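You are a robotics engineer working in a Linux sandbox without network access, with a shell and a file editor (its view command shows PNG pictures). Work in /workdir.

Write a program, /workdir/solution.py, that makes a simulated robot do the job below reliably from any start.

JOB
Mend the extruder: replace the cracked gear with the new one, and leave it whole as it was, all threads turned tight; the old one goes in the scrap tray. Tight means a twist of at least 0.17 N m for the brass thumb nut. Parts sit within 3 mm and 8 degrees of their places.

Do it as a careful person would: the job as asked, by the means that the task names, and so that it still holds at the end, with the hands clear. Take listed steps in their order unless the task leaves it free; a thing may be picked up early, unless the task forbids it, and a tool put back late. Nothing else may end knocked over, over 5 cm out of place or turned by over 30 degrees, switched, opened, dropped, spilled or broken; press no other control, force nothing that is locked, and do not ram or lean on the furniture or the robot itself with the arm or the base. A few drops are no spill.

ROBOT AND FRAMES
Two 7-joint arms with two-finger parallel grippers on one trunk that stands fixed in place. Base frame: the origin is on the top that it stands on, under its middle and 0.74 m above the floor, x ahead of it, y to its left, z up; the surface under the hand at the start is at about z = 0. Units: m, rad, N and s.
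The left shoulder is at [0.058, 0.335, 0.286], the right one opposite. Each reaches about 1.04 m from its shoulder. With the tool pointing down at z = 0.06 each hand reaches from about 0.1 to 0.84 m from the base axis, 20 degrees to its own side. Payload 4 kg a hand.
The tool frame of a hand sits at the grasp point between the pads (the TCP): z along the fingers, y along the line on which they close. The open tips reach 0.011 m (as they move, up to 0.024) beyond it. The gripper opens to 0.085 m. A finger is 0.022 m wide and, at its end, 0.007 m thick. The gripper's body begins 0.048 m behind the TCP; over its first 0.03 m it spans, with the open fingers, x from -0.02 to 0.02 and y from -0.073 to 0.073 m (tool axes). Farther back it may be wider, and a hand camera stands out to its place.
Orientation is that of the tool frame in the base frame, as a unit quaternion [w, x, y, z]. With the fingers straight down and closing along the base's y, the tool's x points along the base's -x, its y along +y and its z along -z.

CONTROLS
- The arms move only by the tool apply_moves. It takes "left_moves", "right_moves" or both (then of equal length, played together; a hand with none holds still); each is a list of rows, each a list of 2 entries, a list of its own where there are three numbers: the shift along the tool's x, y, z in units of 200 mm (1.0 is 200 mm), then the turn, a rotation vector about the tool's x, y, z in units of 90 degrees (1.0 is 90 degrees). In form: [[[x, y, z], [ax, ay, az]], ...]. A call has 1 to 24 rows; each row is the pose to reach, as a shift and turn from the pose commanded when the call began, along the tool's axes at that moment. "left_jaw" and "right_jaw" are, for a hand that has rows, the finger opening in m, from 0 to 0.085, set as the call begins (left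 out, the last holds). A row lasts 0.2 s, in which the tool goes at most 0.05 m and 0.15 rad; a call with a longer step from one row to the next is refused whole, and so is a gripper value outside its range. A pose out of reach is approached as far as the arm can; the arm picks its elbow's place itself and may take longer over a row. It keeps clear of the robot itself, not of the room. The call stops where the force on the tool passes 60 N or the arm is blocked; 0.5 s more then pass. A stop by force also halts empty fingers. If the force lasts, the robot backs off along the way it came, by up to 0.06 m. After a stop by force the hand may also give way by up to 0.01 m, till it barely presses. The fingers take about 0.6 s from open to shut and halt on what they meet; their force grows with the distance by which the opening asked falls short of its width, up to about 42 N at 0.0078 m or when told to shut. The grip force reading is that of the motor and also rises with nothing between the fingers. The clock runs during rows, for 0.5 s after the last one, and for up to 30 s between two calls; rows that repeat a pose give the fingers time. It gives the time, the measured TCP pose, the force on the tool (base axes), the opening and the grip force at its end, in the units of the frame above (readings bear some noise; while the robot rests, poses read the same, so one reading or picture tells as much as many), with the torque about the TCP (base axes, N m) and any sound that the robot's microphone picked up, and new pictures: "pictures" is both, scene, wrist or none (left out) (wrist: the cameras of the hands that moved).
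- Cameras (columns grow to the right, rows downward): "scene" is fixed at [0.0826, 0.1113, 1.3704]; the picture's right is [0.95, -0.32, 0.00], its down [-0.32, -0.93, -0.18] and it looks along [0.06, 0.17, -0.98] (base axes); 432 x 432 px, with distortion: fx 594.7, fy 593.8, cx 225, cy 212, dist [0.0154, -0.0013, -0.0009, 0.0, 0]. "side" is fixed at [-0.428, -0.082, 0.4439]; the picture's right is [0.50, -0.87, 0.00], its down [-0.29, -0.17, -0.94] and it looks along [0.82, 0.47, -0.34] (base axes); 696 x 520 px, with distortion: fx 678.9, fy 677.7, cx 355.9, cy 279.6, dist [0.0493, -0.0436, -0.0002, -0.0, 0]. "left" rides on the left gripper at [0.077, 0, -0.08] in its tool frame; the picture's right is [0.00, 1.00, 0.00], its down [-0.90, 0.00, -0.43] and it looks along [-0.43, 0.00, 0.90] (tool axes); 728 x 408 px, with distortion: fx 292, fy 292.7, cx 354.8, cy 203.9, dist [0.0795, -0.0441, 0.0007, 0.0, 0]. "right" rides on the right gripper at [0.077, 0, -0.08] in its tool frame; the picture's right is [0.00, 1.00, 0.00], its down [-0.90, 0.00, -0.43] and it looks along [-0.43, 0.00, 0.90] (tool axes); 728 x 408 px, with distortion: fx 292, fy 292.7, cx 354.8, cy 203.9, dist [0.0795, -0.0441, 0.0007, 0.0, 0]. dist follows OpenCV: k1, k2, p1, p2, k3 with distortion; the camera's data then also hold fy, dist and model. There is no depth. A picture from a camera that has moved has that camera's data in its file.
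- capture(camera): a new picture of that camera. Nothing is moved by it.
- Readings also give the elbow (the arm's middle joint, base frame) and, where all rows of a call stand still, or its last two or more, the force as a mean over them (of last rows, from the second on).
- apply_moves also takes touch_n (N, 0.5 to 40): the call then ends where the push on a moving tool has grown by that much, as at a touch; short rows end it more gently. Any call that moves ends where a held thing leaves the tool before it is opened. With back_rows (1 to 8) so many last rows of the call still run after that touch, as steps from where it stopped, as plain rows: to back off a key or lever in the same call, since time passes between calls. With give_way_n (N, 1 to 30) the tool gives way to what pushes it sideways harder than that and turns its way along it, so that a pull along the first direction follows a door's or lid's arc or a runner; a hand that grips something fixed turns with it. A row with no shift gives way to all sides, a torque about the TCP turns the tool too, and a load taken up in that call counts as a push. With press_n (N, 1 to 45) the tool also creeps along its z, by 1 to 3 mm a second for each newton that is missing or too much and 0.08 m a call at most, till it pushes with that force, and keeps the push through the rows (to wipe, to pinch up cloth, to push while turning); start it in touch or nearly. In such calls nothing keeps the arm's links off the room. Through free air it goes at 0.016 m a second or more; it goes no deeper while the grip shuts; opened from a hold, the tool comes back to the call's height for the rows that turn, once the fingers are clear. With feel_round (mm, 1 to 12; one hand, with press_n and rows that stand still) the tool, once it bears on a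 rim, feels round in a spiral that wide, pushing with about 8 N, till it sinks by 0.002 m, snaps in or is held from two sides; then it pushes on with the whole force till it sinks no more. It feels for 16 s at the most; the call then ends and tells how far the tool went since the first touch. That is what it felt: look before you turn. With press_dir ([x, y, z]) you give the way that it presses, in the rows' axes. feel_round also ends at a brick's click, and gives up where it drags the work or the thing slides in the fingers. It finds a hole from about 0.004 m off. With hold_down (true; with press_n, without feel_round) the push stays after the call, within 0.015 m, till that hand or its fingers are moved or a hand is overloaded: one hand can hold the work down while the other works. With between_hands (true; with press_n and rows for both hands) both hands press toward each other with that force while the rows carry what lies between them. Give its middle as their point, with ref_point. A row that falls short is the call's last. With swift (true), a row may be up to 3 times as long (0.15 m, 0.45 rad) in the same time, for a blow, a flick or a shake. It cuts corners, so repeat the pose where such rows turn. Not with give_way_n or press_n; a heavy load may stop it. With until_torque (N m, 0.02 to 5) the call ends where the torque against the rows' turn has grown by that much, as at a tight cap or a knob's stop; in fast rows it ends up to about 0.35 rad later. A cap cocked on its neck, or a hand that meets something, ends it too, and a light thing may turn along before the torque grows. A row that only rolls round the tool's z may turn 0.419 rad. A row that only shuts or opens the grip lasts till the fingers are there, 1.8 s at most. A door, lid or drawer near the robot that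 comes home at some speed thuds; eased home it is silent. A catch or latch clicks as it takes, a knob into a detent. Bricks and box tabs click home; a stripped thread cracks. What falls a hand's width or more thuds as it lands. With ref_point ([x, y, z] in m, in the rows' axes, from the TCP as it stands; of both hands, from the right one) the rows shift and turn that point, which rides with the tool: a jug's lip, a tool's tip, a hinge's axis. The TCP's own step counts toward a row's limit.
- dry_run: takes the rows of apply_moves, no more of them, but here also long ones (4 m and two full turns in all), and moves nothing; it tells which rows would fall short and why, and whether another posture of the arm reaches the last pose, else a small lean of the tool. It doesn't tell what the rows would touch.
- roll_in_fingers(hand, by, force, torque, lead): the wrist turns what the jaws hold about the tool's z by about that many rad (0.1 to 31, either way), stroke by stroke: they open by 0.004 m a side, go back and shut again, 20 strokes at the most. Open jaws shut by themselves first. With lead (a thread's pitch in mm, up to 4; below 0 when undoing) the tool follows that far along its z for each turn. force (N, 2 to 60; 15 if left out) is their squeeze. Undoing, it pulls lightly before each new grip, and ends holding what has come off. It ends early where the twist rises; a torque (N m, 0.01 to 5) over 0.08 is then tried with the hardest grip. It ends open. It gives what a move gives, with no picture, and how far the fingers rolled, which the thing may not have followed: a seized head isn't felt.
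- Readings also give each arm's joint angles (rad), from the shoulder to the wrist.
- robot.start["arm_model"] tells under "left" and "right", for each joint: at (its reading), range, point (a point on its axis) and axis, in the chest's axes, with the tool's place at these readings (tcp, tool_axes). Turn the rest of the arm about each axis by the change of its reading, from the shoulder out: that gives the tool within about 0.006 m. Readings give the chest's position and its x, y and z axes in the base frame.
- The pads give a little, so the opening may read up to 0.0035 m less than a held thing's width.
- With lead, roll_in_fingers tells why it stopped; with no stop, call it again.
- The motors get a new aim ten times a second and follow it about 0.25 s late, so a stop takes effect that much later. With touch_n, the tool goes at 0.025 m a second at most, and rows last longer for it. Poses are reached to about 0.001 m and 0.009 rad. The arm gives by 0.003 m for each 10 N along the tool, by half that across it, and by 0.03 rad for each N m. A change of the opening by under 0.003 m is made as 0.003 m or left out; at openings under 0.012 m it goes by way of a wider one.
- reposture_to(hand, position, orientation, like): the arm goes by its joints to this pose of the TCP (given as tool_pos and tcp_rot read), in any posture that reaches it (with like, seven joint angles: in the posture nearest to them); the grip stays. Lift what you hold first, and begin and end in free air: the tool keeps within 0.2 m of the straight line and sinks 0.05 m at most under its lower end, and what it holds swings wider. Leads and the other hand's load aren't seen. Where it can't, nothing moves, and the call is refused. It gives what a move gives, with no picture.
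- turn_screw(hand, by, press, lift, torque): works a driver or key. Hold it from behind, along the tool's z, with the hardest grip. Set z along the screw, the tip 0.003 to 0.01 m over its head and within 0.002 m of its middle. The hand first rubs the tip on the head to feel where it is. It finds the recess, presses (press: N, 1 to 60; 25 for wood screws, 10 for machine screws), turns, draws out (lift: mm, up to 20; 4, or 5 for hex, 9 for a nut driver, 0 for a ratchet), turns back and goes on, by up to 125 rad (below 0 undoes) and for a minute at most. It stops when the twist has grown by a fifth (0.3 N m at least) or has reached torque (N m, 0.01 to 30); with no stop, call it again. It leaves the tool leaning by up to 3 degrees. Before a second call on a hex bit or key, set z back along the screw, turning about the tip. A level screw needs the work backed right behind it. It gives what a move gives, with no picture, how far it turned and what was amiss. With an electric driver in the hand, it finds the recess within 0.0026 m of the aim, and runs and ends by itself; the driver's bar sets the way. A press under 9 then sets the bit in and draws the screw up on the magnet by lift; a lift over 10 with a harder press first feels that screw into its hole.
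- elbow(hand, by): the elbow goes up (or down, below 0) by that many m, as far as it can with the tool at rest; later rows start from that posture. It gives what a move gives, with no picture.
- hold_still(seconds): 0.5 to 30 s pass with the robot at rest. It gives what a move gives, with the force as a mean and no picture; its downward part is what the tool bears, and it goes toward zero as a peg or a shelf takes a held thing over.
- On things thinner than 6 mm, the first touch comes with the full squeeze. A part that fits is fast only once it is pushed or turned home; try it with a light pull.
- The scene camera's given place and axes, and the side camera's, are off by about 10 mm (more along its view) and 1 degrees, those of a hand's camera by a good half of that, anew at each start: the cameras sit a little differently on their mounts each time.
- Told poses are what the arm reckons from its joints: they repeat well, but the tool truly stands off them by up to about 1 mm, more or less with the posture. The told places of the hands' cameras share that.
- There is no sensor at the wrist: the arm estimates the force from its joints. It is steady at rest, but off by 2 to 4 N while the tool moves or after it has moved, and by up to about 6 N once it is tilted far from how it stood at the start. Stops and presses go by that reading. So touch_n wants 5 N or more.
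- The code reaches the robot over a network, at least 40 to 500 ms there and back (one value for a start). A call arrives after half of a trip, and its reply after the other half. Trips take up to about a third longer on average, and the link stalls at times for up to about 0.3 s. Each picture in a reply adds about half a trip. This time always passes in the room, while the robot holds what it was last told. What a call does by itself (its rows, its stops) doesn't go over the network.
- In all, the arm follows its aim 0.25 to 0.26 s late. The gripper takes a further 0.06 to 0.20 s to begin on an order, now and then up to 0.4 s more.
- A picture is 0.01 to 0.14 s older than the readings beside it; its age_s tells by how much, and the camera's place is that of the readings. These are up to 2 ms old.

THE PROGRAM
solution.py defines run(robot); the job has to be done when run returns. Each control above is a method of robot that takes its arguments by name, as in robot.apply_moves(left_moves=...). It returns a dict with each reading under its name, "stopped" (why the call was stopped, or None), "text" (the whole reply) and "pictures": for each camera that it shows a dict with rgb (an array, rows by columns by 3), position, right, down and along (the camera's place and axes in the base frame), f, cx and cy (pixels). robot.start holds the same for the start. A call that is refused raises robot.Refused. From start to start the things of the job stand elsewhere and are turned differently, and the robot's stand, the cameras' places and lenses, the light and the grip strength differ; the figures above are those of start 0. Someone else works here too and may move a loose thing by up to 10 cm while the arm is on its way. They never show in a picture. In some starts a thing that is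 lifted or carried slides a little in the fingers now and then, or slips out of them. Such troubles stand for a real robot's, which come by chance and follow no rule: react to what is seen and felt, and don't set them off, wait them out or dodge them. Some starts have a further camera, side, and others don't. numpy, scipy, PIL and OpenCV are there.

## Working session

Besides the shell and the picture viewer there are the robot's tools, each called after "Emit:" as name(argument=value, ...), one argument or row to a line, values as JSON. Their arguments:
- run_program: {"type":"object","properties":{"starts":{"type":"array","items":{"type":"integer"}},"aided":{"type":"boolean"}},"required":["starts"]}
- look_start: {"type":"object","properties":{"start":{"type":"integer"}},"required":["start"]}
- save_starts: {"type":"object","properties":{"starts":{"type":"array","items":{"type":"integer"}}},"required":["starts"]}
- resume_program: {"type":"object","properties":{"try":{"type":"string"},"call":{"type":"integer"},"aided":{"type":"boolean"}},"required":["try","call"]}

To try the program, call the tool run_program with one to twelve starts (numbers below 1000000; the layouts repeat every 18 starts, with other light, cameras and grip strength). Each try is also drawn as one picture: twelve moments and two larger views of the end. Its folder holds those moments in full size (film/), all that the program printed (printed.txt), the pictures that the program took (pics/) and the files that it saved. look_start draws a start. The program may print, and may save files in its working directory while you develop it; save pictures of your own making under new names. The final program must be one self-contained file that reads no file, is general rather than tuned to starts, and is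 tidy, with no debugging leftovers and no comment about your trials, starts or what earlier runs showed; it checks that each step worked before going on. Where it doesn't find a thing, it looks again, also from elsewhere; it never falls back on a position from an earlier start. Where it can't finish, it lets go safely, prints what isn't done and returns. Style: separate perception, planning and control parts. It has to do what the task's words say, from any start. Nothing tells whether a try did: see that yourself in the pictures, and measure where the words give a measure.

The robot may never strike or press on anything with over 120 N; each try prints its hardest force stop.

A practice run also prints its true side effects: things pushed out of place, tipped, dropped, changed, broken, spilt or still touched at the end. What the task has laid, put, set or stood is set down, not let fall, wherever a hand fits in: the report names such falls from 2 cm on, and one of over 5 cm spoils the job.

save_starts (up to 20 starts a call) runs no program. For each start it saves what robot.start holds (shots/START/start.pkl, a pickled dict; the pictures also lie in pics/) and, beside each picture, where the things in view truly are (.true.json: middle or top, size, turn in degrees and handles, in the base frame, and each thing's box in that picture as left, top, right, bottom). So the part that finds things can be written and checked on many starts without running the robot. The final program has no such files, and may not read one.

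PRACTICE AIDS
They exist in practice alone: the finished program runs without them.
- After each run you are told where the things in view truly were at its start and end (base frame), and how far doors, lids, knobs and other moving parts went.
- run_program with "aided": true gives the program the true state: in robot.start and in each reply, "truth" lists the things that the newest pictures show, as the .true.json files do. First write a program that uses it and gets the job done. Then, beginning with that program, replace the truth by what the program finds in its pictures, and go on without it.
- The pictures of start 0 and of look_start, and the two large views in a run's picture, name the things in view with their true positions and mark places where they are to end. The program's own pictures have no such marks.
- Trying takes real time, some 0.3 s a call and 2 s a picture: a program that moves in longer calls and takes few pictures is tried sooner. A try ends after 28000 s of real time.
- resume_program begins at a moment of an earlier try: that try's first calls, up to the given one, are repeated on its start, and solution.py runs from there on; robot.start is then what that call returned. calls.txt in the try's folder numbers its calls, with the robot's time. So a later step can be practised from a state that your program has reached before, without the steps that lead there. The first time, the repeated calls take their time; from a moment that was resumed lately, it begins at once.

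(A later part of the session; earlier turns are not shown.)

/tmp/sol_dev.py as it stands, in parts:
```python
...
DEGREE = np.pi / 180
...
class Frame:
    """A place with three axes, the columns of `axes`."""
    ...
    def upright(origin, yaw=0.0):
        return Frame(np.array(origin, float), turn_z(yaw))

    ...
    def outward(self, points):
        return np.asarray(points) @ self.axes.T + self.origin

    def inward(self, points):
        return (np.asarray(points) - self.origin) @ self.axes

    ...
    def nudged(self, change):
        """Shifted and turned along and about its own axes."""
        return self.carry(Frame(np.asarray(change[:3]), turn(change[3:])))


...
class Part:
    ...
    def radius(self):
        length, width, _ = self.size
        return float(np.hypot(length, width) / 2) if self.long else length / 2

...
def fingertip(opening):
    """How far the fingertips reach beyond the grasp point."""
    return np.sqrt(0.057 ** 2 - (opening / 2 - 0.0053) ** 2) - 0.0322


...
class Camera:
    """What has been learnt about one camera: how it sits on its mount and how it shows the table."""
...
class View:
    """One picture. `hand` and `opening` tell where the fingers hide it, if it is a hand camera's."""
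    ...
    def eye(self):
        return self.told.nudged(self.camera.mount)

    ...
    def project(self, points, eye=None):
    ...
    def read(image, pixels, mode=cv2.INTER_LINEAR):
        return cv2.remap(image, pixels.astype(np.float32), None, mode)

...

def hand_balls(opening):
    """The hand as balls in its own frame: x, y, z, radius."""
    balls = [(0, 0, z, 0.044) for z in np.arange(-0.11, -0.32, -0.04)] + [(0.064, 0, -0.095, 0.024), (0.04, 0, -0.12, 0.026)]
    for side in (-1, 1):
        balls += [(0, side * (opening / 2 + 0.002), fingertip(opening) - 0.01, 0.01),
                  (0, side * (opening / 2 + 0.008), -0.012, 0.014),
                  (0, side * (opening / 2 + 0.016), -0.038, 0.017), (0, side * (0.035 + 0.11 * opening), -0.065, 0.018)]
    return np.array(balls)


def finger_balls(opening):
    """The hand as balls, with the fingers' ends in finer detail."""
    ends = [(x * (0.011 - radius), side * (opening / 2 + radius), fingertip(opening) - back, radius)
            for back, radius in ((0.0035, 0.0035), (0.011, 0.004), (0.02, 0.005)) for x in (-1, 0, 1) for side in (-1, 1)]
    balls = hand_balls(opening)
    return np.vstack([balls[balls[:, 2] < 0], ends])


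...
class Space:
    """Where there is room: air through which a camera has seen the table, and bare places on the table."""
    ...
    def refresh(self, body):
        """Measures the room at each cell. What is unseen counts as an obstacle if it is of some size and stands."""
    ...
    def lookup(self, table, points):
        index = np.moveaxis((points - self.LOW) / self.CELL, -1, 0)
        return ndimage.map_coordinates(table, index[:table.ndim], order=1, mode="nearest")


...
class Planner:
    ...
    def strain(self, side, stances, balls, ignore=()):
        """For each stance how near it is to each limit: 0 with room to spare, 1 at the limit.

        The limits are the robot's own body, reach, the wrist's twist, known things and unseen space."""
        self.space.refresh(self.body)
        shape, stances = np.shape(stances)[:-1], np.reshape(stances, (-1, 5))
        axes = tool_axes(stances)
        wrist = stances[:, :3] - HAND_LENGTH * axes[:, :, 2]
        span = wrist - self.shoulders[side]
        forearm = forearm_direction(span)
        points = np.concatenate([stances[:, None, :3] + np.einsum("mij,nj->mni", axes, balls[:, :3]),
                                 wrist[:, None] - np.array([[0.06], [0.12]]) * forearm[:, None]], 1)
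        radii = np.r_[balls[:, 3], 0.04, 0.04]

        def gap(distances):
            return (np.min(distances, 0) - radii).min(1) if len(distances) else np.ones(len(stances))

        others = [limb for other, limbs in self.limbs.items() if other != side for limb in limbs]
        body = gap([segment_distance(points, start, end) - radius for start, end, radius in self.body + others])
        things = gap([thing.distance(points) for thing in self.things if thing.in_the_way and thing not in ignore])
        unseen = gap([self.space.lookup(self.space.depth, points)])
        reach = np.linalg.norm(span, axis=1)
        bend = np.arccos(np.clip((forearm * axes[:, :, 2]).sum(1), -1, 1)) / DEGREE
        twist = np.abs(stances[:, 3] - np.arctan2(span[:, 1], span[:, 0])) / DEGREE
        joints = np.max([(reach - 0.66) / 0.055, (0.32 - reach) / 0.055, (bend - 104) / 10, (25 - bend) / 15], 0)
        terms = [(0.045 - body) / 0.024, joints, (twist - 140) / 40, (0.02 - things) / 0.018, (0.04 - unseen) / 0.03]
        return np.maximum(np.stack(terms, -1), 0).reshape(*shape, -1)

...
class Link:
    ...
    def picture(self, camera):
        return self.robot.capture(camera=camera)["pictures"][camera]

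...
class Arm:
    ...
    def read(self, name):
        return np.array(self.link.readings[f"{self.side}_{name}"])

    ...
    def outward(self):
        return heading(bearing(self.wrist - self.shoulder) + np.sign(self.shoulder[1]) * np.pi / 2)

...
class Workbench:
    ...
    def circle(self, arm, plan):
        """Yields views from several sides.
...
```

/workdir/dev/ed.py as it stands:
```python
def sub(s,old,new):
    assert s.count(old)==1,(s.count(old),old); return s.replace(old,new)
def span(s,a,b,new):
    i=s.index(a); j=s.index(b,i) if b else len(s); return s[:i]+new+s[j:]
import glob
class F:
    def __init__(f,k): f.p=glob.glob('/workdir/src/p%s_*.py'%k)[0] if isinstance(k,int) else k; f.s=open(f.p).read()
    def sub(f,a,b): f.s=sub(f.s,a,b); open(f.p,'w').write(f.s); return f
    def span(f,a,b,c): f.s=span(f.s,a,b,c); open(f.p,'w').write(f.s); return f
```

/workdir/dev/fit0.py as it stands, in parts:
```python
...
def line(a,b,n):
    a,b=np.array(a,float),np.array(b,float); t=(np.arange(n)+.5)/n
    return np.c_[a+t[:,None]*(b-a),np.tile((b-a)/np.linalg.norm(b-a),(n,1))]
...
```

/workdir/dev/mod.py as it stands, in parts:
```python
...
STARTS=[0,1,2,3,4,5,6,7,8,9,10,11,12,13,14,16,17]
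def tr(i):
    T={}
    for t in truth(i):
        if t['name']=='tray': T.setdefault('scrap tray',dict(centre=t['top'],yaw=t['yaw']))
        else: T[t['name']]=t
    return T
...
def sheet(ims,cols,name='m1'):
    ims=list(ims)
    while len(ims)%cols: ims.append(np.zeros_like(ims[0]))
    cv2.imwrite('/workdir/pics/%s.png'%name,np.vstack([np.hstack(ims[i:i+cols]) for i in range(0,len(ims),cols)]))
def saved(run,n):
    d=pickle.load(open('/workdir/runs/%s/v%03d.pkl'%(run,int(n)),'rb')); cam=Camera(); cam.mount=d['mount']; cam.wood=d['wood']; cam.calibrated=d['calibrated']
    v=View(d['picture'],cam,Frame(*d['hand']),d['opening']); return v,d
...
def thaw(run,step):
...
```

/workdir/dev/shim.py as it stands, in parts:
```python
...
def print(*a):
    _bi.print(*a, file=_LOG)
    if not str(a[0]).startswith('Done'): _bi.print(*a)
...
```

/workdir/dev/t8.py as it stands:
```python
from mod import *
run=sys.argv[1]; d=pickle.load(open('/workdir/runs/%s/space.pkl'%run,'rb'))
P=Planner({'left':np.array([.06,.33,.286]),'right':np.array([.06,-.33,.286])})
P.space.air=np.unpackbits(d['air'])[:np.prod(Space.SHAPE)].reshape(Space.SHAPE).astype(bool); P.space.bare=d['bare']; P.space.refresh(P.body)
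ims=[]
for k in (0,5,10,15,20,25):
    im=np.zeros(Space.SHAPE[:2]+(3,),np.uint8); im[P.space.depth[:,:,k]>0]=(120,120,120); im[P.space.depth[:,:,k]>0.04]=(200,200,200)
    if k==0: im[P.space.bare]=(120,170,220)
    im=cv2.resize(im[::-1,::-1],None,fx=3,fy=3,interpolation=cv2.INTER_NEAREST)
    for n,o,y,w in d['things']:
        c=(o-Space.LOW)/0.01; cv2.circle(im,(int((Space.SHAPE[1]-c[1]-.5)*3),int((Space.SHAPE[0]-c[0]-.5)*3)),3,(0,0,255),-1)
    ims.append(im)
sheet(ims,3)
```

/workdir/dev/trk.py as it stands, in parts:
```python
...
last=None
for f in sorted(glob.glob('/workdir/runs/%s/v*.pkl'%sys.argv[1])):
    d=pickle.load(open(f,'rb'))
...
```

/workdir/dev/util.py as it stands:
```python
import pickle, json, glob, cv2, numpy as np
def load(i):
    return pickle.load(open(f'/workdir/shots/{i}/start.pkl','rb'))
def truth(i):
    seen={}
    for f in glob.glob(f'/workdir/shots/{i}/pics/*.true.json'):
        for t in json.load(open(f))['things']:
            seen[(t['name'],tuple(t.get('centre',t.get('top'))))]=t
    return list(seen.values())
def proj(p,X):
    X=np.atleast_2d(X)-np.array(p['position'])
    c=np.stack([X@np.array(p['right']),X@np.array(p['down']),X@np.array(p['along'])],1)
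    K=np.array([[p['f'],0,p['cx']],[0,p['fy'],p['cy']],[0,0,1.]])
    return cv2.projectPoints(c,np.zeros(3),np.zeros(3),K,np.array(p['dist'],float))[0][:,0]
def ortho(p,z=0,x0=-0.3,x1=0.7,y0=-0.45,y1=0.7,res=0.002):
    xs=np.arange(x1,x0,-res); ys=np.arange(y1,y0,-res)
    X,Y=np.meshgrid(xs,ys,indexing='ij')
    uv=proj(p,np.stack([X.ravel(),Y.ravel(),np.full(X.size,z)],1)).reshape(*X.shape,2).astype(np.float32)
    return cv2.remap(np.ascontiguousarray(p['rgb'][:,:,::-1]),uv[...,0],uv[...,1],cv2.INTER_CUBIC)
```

View /workdir/pics/m1.png

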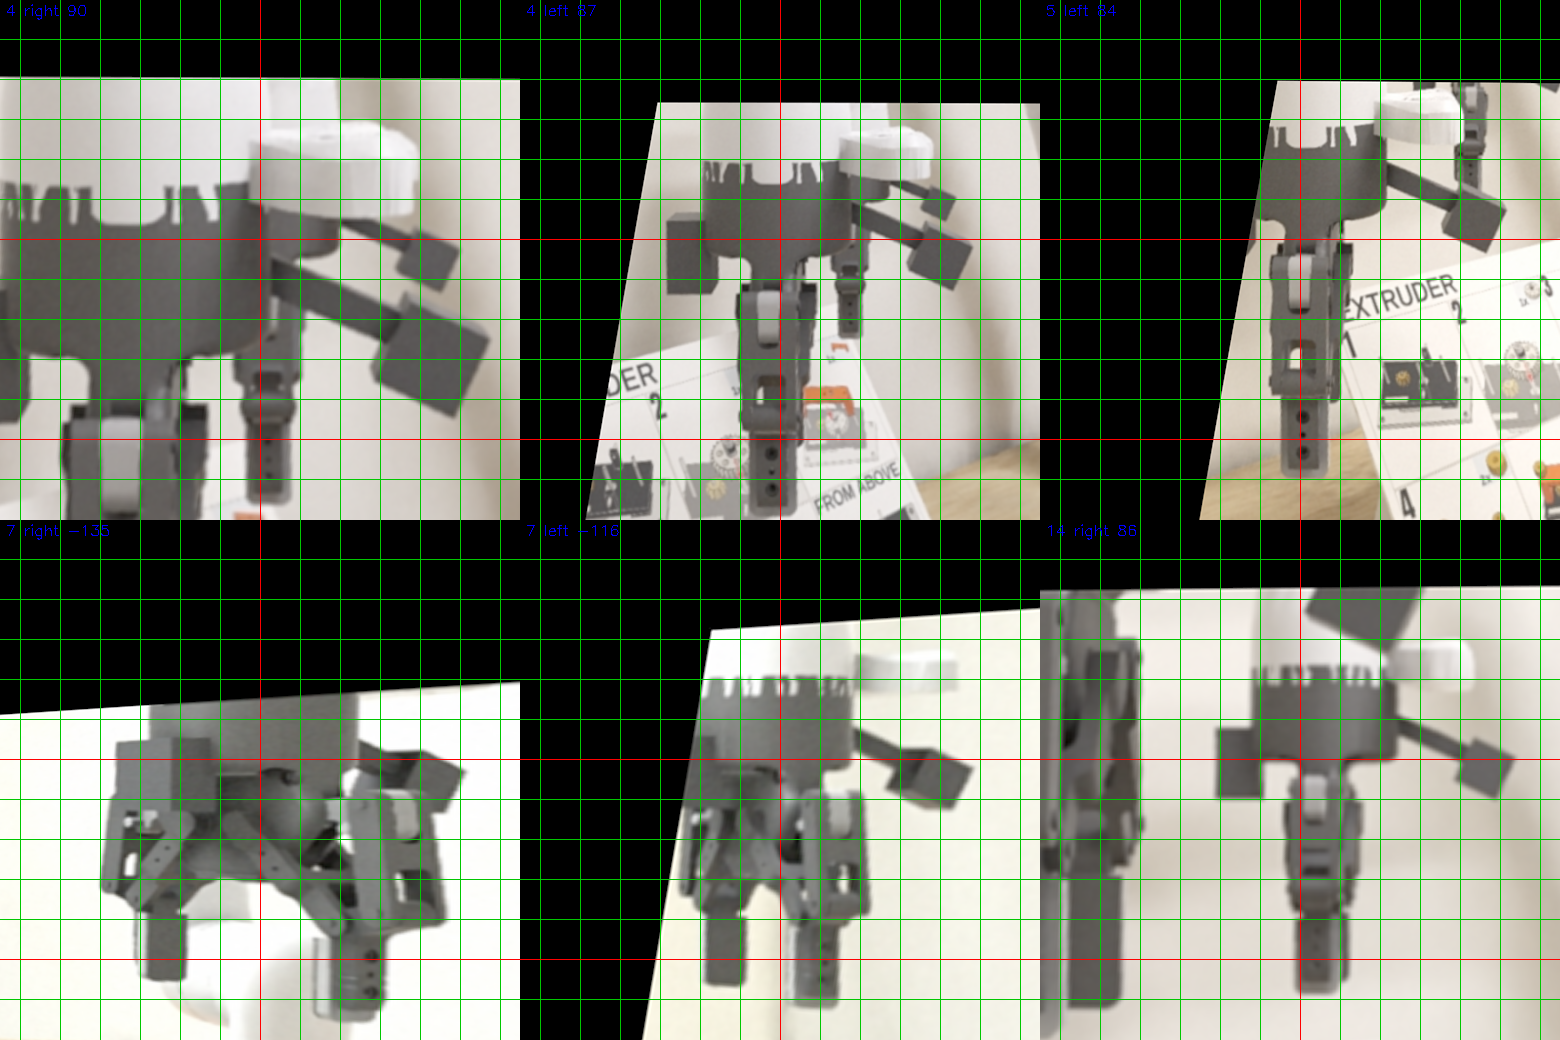

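```bash
cd /workdir && python - <<'E'
import sys; sys.path.insert(0,'dev')
from ed import *
F(4).span('def hand_balls','def finger_balls','''def hand_balls(opening):
    """The hand as balls in its own frame: x, y, z, radius."""
    balls = [(0, 0, z, 0.045) for z in np.arange(-0.13, -0.32, -0.036)]
    balls += [(0.081, 0, -0.092, 0.02), (0.052, 0, -0.105, 0.012), (-0.034, 0, -0.093, 0.021), (0, 0, -0.07, 0.024)]
    for side in (-1, 1):
        balls += [(0, side * (opening / 2 + 0.002), fingertip(opening) - 0.01, 0.01),
                  (0, side * (opening / 2 + 0.008), -0.012, 0.014), (0, side * (opening / 2 + 0.016), -0.035, 0.017),
                  (0, side * (0.048 + 0.08 * opening), -0.05 - 0.22 * opening, 0.019), (0.058, side * 0.03, -0.143, 0.022)]
    return np.array(balls)


''').sub('(0.045 - body) / 0.024','(0.034 - body) / 0.024').sub('np.r_[balls[:, 3], 0.04, 0.04]','np.r_[balls[:, 3], 0.045, 0.045]')
E
cat > dev/t23.py <<'E'
from mod import *
def leaflet_pts(i):
    t=tr(i%18)['leaflet']; c=np.array(t.get('centre',t.get('top'))); f=Frame.upright([c[0],c[1],0],t['yaw']*DEGREE); return t,f
if __name__=='__main__':
  for run in sorted(glob.glob('/workdir/runs/*/space.pkl')):
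    d=pickle.load(open(run,'rb')); i=int(run.split('start')[1].split('/')[0])
    P=Planner({'left':np.array([.06,.33,.286]),'right':np.array([.06,-.33,.286])})
    P.space.air=np.unpackbits(d['air'])[:np.prod(Space.SHAPE)].reshape(Space.SHAPE).astype(bool); P.space.bare=d['bare']; P.space.refresh(P.body)
    if i>17: continue
    t,f=leaflet_pts(i); res=[]
    for flip in range(4):
        g=f.nudged([0,0,0,0,0,flip*np.pi/2])
        u,s=np.meshgrid(np.linspace(-.21,.21,22),np.linspace(0.03,1,15)); pts=g.outward(np.stack([u,-0.0965+0.135*s,0.265*s],-1))
        dd=P.space.lookup(P.space.depth,pts); res.append((dd.max(),flip,dd))
    m,flip,dd=min(res,key=lambda r:np.maximum(r[2],0).mean())
    print(run.split('/')[3],t['size'],'flip',flip,'max out %.0f'%(m*1000),'top row',(dd[-1,::3]*1000).round(),'sides',(dd[::4,0]*1000).round(),(dd[::4,-1]*1000).round())
E
cd dev && python t23.py
```

```text
014_start0 [0.42, 0.193, 0.265] flip 2 max out 21 top row [ 13. -40. -40. -38.  -6. -39. -28.  21.] sides [-5.  5.  9.  9.] [-38. -32. -15.  15.]
015_start0 [0.42, 0.193, 0.265] flip 2 max out 21 top row [ 13. -40. -40. -38.  -6. -39. -28.  21.] sides [-5.  5.  9.  9.] [-38. -32. -15.  15.]Traceback (most recent call last):
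  File "/workdir/dev/t23.py", line 10, in <module>
    t,f=leaflet_pts(i); res=[]
        ~~~~~~~~~~~^^^
  File "/workdir/dev/t23.py", line 3, in leaflet_pts
    t=tr(i%18)['leaflet']; c=np.array(t.get('centre',t.get('top'))); f=Frame.upright([c[0],c[1],0],t['yaw']*DEGREE); return t,f
      ~~~~~~~~^^^^^^^^^^^
KeyError: 'leaflet'
```

```bash
cd /workdir && grep -h -o "leaflet[^;]*;" runs/*/printed.txt | head -5; cd dev; python - <<'E'
from mod import *
for i in STARTS:
    T=tr(i); print(i, T.get('leaflet'), list(T) if 'leaflet' not in T else '')
E
```

```text
0 {'name': 'leaflet', 'centre': [0.416, 0.049, 0.133], 'size': [0.42, 0.193, 0.265], 'yaw': -127.0, 'tilt': 0, 'foot_top_z': [0.0, 0.265], 'box': [-49, 7, 141, 374]} 
1 {'name': 'leaflet', 'centre': [0.399, 0.039, 0.133], 'size': [0.42, 0.193, 0.265], 'yaw': -124.0, 'tilt': 0, 'foot_top_z': [0.0, 0.265], 'box': [-68, 26, 76, 278]} 
2 None ['gear', 'idler bridge', 'brass thumb nut', 'cracked gear', 'scrap tray']
3 {'name': 'leaflet', 'centre': [0.351, -0.022, 0.133], 'size': [0.42, 0.193, 0.265], 'yaw': -150.0, 'tilt': 0, 'foot_top_z': [0.0, 0.265], 'box': [-52, -64, 157, 363]} 
4 {'name': 'leaflet', 'centre': [0.475, 0.076, 0.133], 'size': [0.42, 0.193, 0.265], 'yaw': -128.0, 'tilt': 0, 'foot_top_z': [0.0, 0.265], 'box': [-39, 5, 238, 448]} 
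5 {'name': 'leaflet', 'centre': [0.317, 0.098, 0.133], 'size': [0.42, 0.193, 0.265], 'yaw': -135.0, 'tilt': 0, 'foot_top_z': [0.0, 0.265], 'box': [-71, -63, 139, 190]} 
6 {'name': 'leaflet', 'centre': [0.371, 0.043, 0.133], 'size': [0.42, 0.193, 0.265], 'yaw': -123.0, 'tilt': 0, 'foot_top_z': [0.0, 0.265], 'box': [-71, -62, 123, 228]} 
7 None ['gear', 'idler bridge', 'brass thumb nut', 'cracked gear', 'scrap tray']
8 {'name': 'leaflet', 'centre': [0.384, 0.033, 0.133], 'size': [0.42, 0.193, 0.265], 'yaw': -133.0, 'tilt': 0, 'foot_top_z': [0.0, 0.265], 'box': [-55, -52, 157, 353]} 
9 {'name': 'leaflet', 'centre': [0.454, 0.079, 0.133], 'size': [0.42, 0.193, 0.265], 'yaw': -132.0, 'tilt': 0, 'foot_top_z': [0.0, 0.265], 'box': [-29, -20, 244, 447]} 
10 {'name': 'leaflet', 'centre': [0.451, 0.075, 0.133], 'size': [0.42, 0.193, 0.265], 'yaw': -150.0, 'tilt': 0, 'foot_top_z': [0.0, 0.265], 'box': [-20, -55, 181, 450]} 
11 {'name': 'leaflet', 'centre': [0.371, -0.017, 0.133], 'size': [0.42, 0.193, 0.265], 'yaw': -154.0, 'tilt': 0, 'foot_top_z': [0.0, 0.265], 'box': [-54, 12, 92, 355]} 
12 {'name': 'leaflet', 'centre': [0.403, 0.181, 0.133], 'size': [0.42, 0.193, 0.265], 'yaw': -133.0, 'tilt': 0, 'foot_top_z': [0.0, 0.265], 'box': [-41, -65, 309, 399]} 
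13 {'name': 'leaflet', 'centre': [0.353, 0.138, 0.133], 'size': [0.42, 0.193, 0.265], 'yaw': -132.0, 'tilt': 0, 'foot_top_z': [0.0, 0.265], 'box': [-69, -56, 123, 270]} 
14 {'name': 'leaflet', 'centre': [0.443, 0.073, 0.133], 'size': [0.42, 0.193, 0.265], 'yaw': -130.0, 'tilt': 0, 'foot_top_z': [0.0, 0.265], 'box': [-47, 28, 138, 423]} 
16 {'name': 'leaflet', 'centre': [0.436, 0.014, 0.133], 'size': [0.42, 0.193, 0.265], 'yaw': -140.0, 'tilt': 0, 'foot_top_z': [0.0, 0.265], 'box': [-44, -65, 205, 391]} 
17 {'name': 'leaflet', 'centre': [0.297, 0.098, 0.133], 'size': [0.42, 0.193, 0.265], 'yaw': -145.0, 'tilt': 0, 'foot_top_z': [0.0, 0.265], 'box': [-66, -64, 164, 290]} 
```

```bash
cd /workdir/dev && sed -i 's/if i>17: continue/if i>17 or i in (2,7): continue/' t23.py && python t23.py && python t8.py 027_start17
```

```text
014_start0 [0.42, 0.193, 0.265] flip 2 max out 21 top row [ 13. -40. -40. -38.  -6. -39. -28.  21.] sides [-5.  5.  9.  9.] [-38. -32. -15.  15.]
015_start0 [0.42, 0.193, 0.265] flip 2 max out 21 top row [ 13. -40. -40. -38.  -6. -39. -28.  21.] sides [-5.  5.  9.  9.] [-38. -32. -15.  15.]
017_start5 [0.42, 0.193, 0.265] flip 2 max out 24 top row [ 11.   3. -40. -40. -21. -40. -19.  16.] sides [  6. -25. -23.  24.] [-58. -27.   8.  15.]
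018_start12 [0.42, 0.193, 0.265] flip 0 max out 23 top row [-12. -21. -21. -25. -23. -28. -34.  23.] sides [-12. -12. -16. -18.] [18. 12. 17. 17.]
018_start14 [0.42, 0.193, 0.265] flip 0 max out 15 top row [-12. -20. -21. -15. -19. -40. -36. -18.] sides [ 13.   8. -17. -19.] [13.  8. 13. 15.]
018_start6 [0.42, 0.193, 0.265] flip 2 max out 10 top row [-17. -38. -40. -40. -26. -37. -10. -11.] sides [-22. -15. -11. -13.] [-20. -31. -18.   4.]
024_start1 [0.42, 0.193, 0.265] flip 0 max out 16 top row [  8. -15. -23. -40. -40. -40. -39. -12.] sides [15. -2. -4. -6.] [15. 10. 14. 16.]
024_start10 [0.42, 0.193, 0.265] flip 2 max out 25 top row [-24. -23. -40. -13. -39. -29. -29. -40.] sides [ 25.  16.   3. -23.] [-50. -77. -58. -58.]
024_start11 [0.42, 0.193, 0.265] flip 0 max out 19 top row [-40. -40. -40. -40. -40. -40. -17.  12.] sides [ 18.   6.   7. -43.] [7. 5. 1. 8.]
024_start13 [0.42, 0.193, 0.265] flip 2 max out 21 top row [ 21. -35. -40. -37. -27. -25.  -5. -40.] sides [-11. -14. -16.  13.] [-18. -44. -50. -52.]
024_start16 [0.42, 0.193, 0.265] flip 0 max out 20 top row [-24. -18. -19. -22. -37. -29. -40. -40.] sides [20.  5.  4. 11.] [ 14.   8.   2. -16.]
024_start17 [0.42, 0.193, 0.265] flip 0 max out 46 top row [ 14. -22. -20. -20. -20. -21. -21.  13.] sides [24.  8. 12. 11.] [46.  9.  0.  2.]
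024_start3 [0.42, 0.193, 0.265] flip 2 max out 31 top row [ 31. -32. -40. -40. -40. -37. -27. -27.] sides [17. -3. -2. 21.] [-80. -75. -64. -38.]
024_start4 [0.42, 0.193, 0.265] flip 2 max out 5 top row [  5. -40. -39. -24. -16. -40. -18. -37.] sides [-20. -27. -30.  -5.] [-31. -18. -37. -36.]
024_start8 [0.42, 0.193, 0.265] flip 2 max out 19 top row [ -2. -40. -40. -28. -23. -40. -12.  10.] sides [-25. -24. -24. -10.] [-18. -19.  -1.  10.]
024_start9 [0.42, 0.193, 0.265] flip 2 max out 22 top row [-13. -29. -40. -40.  -3. -40. -22.  22.] sides [-11. -11. -39. -24.] [-38. -32. -26.   7.]
025_start1 [0.42, 0.193, 0.265] flip 0 max out 16 top row [  8. -15. -23. -40. -40. -40. -39. -12.] sides [15. -2. -4. -6.] [15. 10. 14. 16.]
025_start13 [0.42, 0.193, 0.265] flip 2 max out 21 top row [ 21. -39. -37. -37. -27. -19.  -5. -40.] sides [-11. -14. -16.  13.] [-18. -43. -50. -42.]
025_start16 [0.42, 0.193, 0.265] flip 0 max out 20 top row [-24. -18. -19. -22. -37. -29. -40. -40.] sides [20.  5.  4. 11.] [ 14.   8.   2. -16.]
025_start4 [0.42, 0.193, 0.265] flip 2 max out 5 top row [  5. -40. -39. -39. -16. -40. -23. -37.] sides [-77. -49. -30.  -5.] [-31. -18. -37. -36.]
027_start10 [0.42, 0.193, 0.265] flip 2 max out 25 top row [-24. -23. -40. -13. -39. -29. -29. -38.] sides [ 25.  16.   3. -23.] [-50. -77. -58. -58.]
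027_start17 [0.42, 0.193, 0.265] flip 0 max out 46 top row [ 14. -16. -20. -20. -20. -21. -21.  13.] sides [24.  8. 10. 11.] [46.  9.  0.  2.]
027_start8 [0.42, 0.193, 0.265] flip 2 max out 18 top row [ -2. -35. -40. -28. -23. -40. -12.  10.] sides [-29. -24. -24. -10.] [-23. -19. -12.  10.]
```

View /workdir/pics/m1.png

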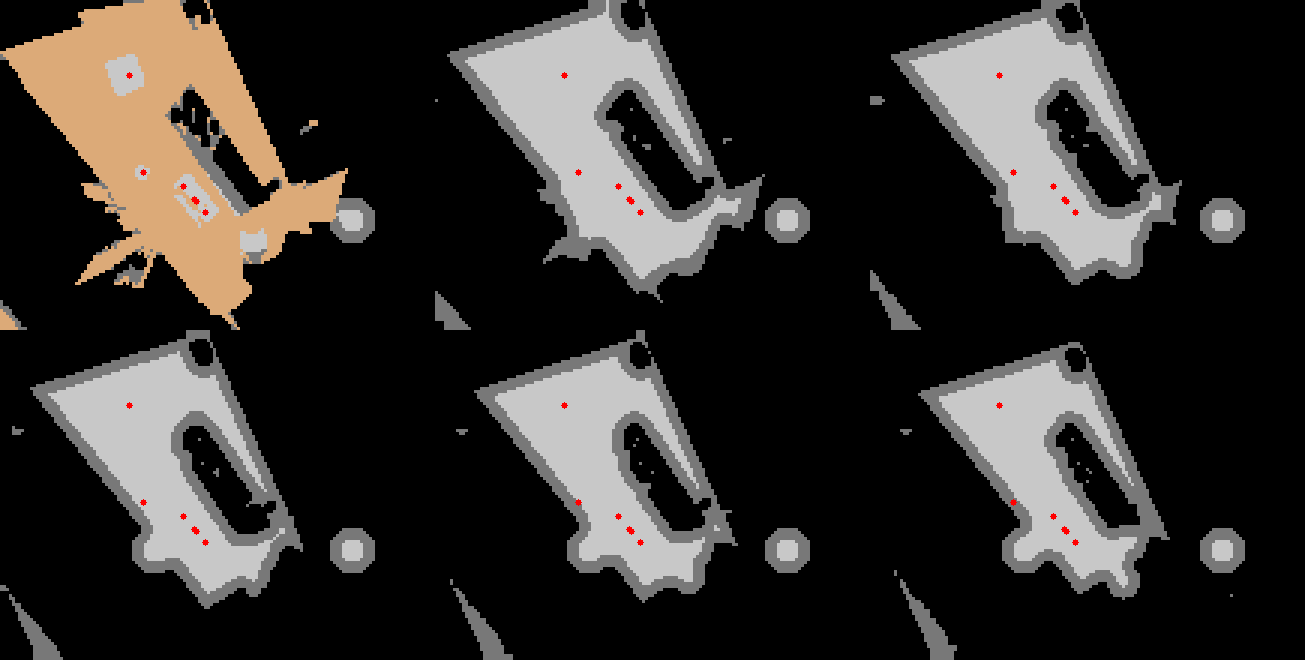

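```bash
cd /workdir/dev && cat > t24.py <<'E'
from mod import *
from t23 import leaflet_pts
ims=[]
def show(v,f,lab):
    im=np.clip(v.rgb,0,255).astype(np.uint8)[:,:,::-1].copy()
    if f is not None:
        g=f.nudged([0,0,0,0,0,np.pi*FL])
        for pts,col in (([(-.21,-.0965,0),(.21,-.0965,0),(.21,.0385,.265),(-.21,.0385,.265)],(0,0,255)),([(-.21,-.0965,0),(.21,-.0965,0),(.21,.0965,0),(-.21,.0965,0)],(255,0,0))):
            P=np.array(pts); P=np.vstack([np.linspace(P[k],P[(k+1)%4],20) for k in range(4)]); W=g.outward(P); ok=v.eye.inward(W)[:,2]>0.02
            for u in v.project(W)[ok]: cv2.circle(im,tuple(np.round(u).astype(int).tolist()),1,col,-1)
    out=np.zeros((440,520,3),np.uint8); k=min(440/im.shape[0],520/im.shape[1]); im=cv2.resize(im,None,fx=k,fy=k,interpolation=cv2.INTER_AREA); out[:im.shape[0],:im.shape[1]]=im[:440,:520]
    cv2.putText(out,lab,(5,15),0,0.5,(0,255,0)); return out
FL=0
for i,c in ((17,'scene'),(17,'side'),(4,'side'),(14,'side'),(6,'side'),(2,'scene'),(7,'scene'),(7,'side'),(12,'right')):
    s=load(i); f=leaflet_pts(i)[1] if i not in (2,7) else None
    ims.append(show(View(s['pictures'][c],Camera()),f,'%d %s'%(i,c)))
sheet(ims,3)
E
python t24.py
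```

```text
(no output)
```

View /workdir/pics/m1.png

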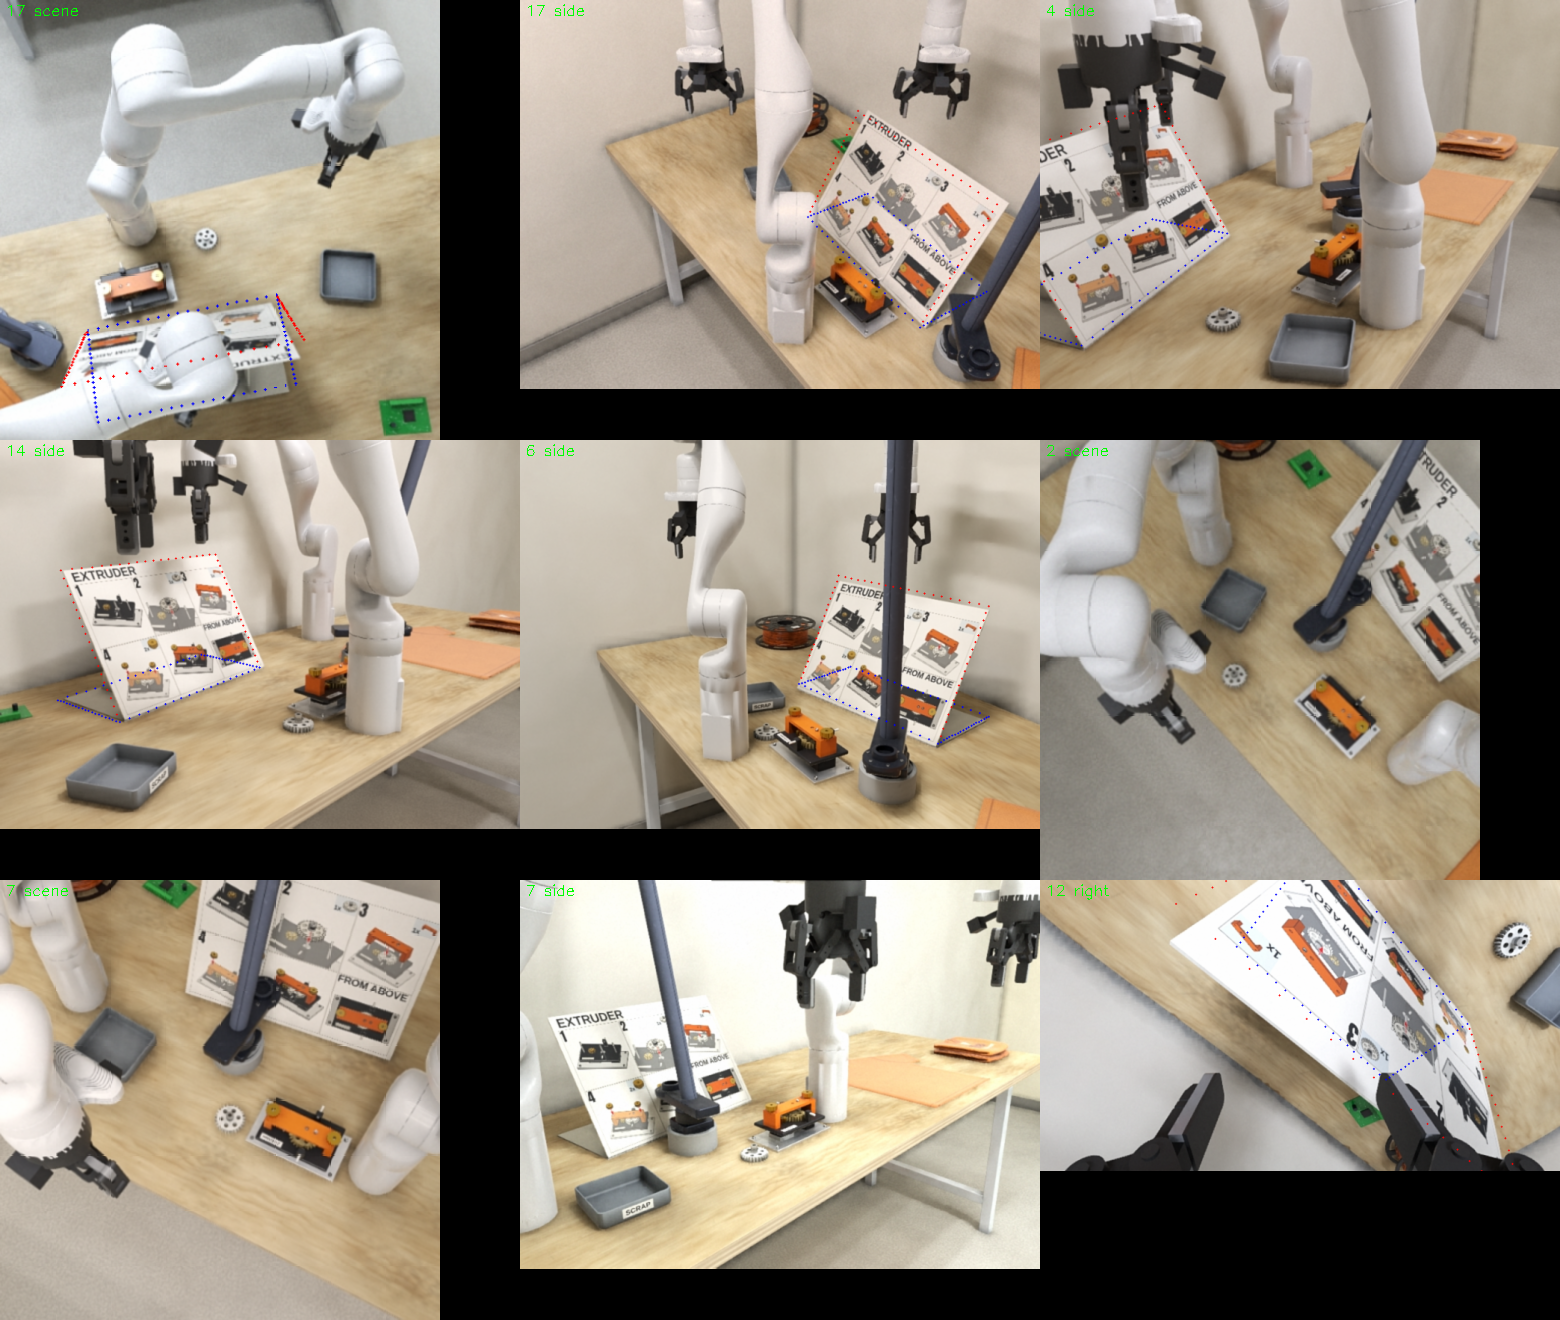

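```bash
cd /workdir/dev && cat > t25.py <<'E'
from mod import *
from t23 import leaflet_pts
import os
ims=[]
def rect(v,f,lab):
    u,s=np.meshgrid(np.arange(-.24,.24,0.001),np.arange(0.32,-0.02,-0.001))
    g=np.stack([u,-0.0965+0.4545*s,0.8915*s],-1)
    im=np.clip(v.read(v.rgb,v.project(f.outward(g))),0,255).astype(np.uint8)[:,:,::-1].copy()
    for x in np.arange(-.2,.21,.05): cv2.line(im,(int((x+.24)*1000),0),(int((x+.24)*1000),340),(0,200,0),1)
    for z in np.arange(0,.31,.05): cv2.line(im,(0,int((.32-z)*1000)),(480,int((.32-z)*1000)),(0,200,0),1)
    cv2.rectangle(im,(30,23),(450,320),(0,0,255),1)
    cv2.putText(im,lab,(5,15),0,0.5,(255,0,0)); return im
for run in ('027_start17','027_start10','027_start8','025_start13','025_start4','025_start1'):
    i=int(run.split('start')[1]); f=leaflet_pts(i)[1]
    ns=sorted(int(os.path.basename(p)[1:-4]) for p in glob.glob('/workdir/runs/%s/v*.pkl'%run))
    R=thaw(run,1); v,d=saved(run,ns[0]); v.camera.mount=R.worker.camera.mount
    ims.append(rect(v,f,run)); ims.append(rect(R.overviews[-1],f,'scene'))
sheet(ims,4)
E
python t25.py
```

```text
(no output)
```

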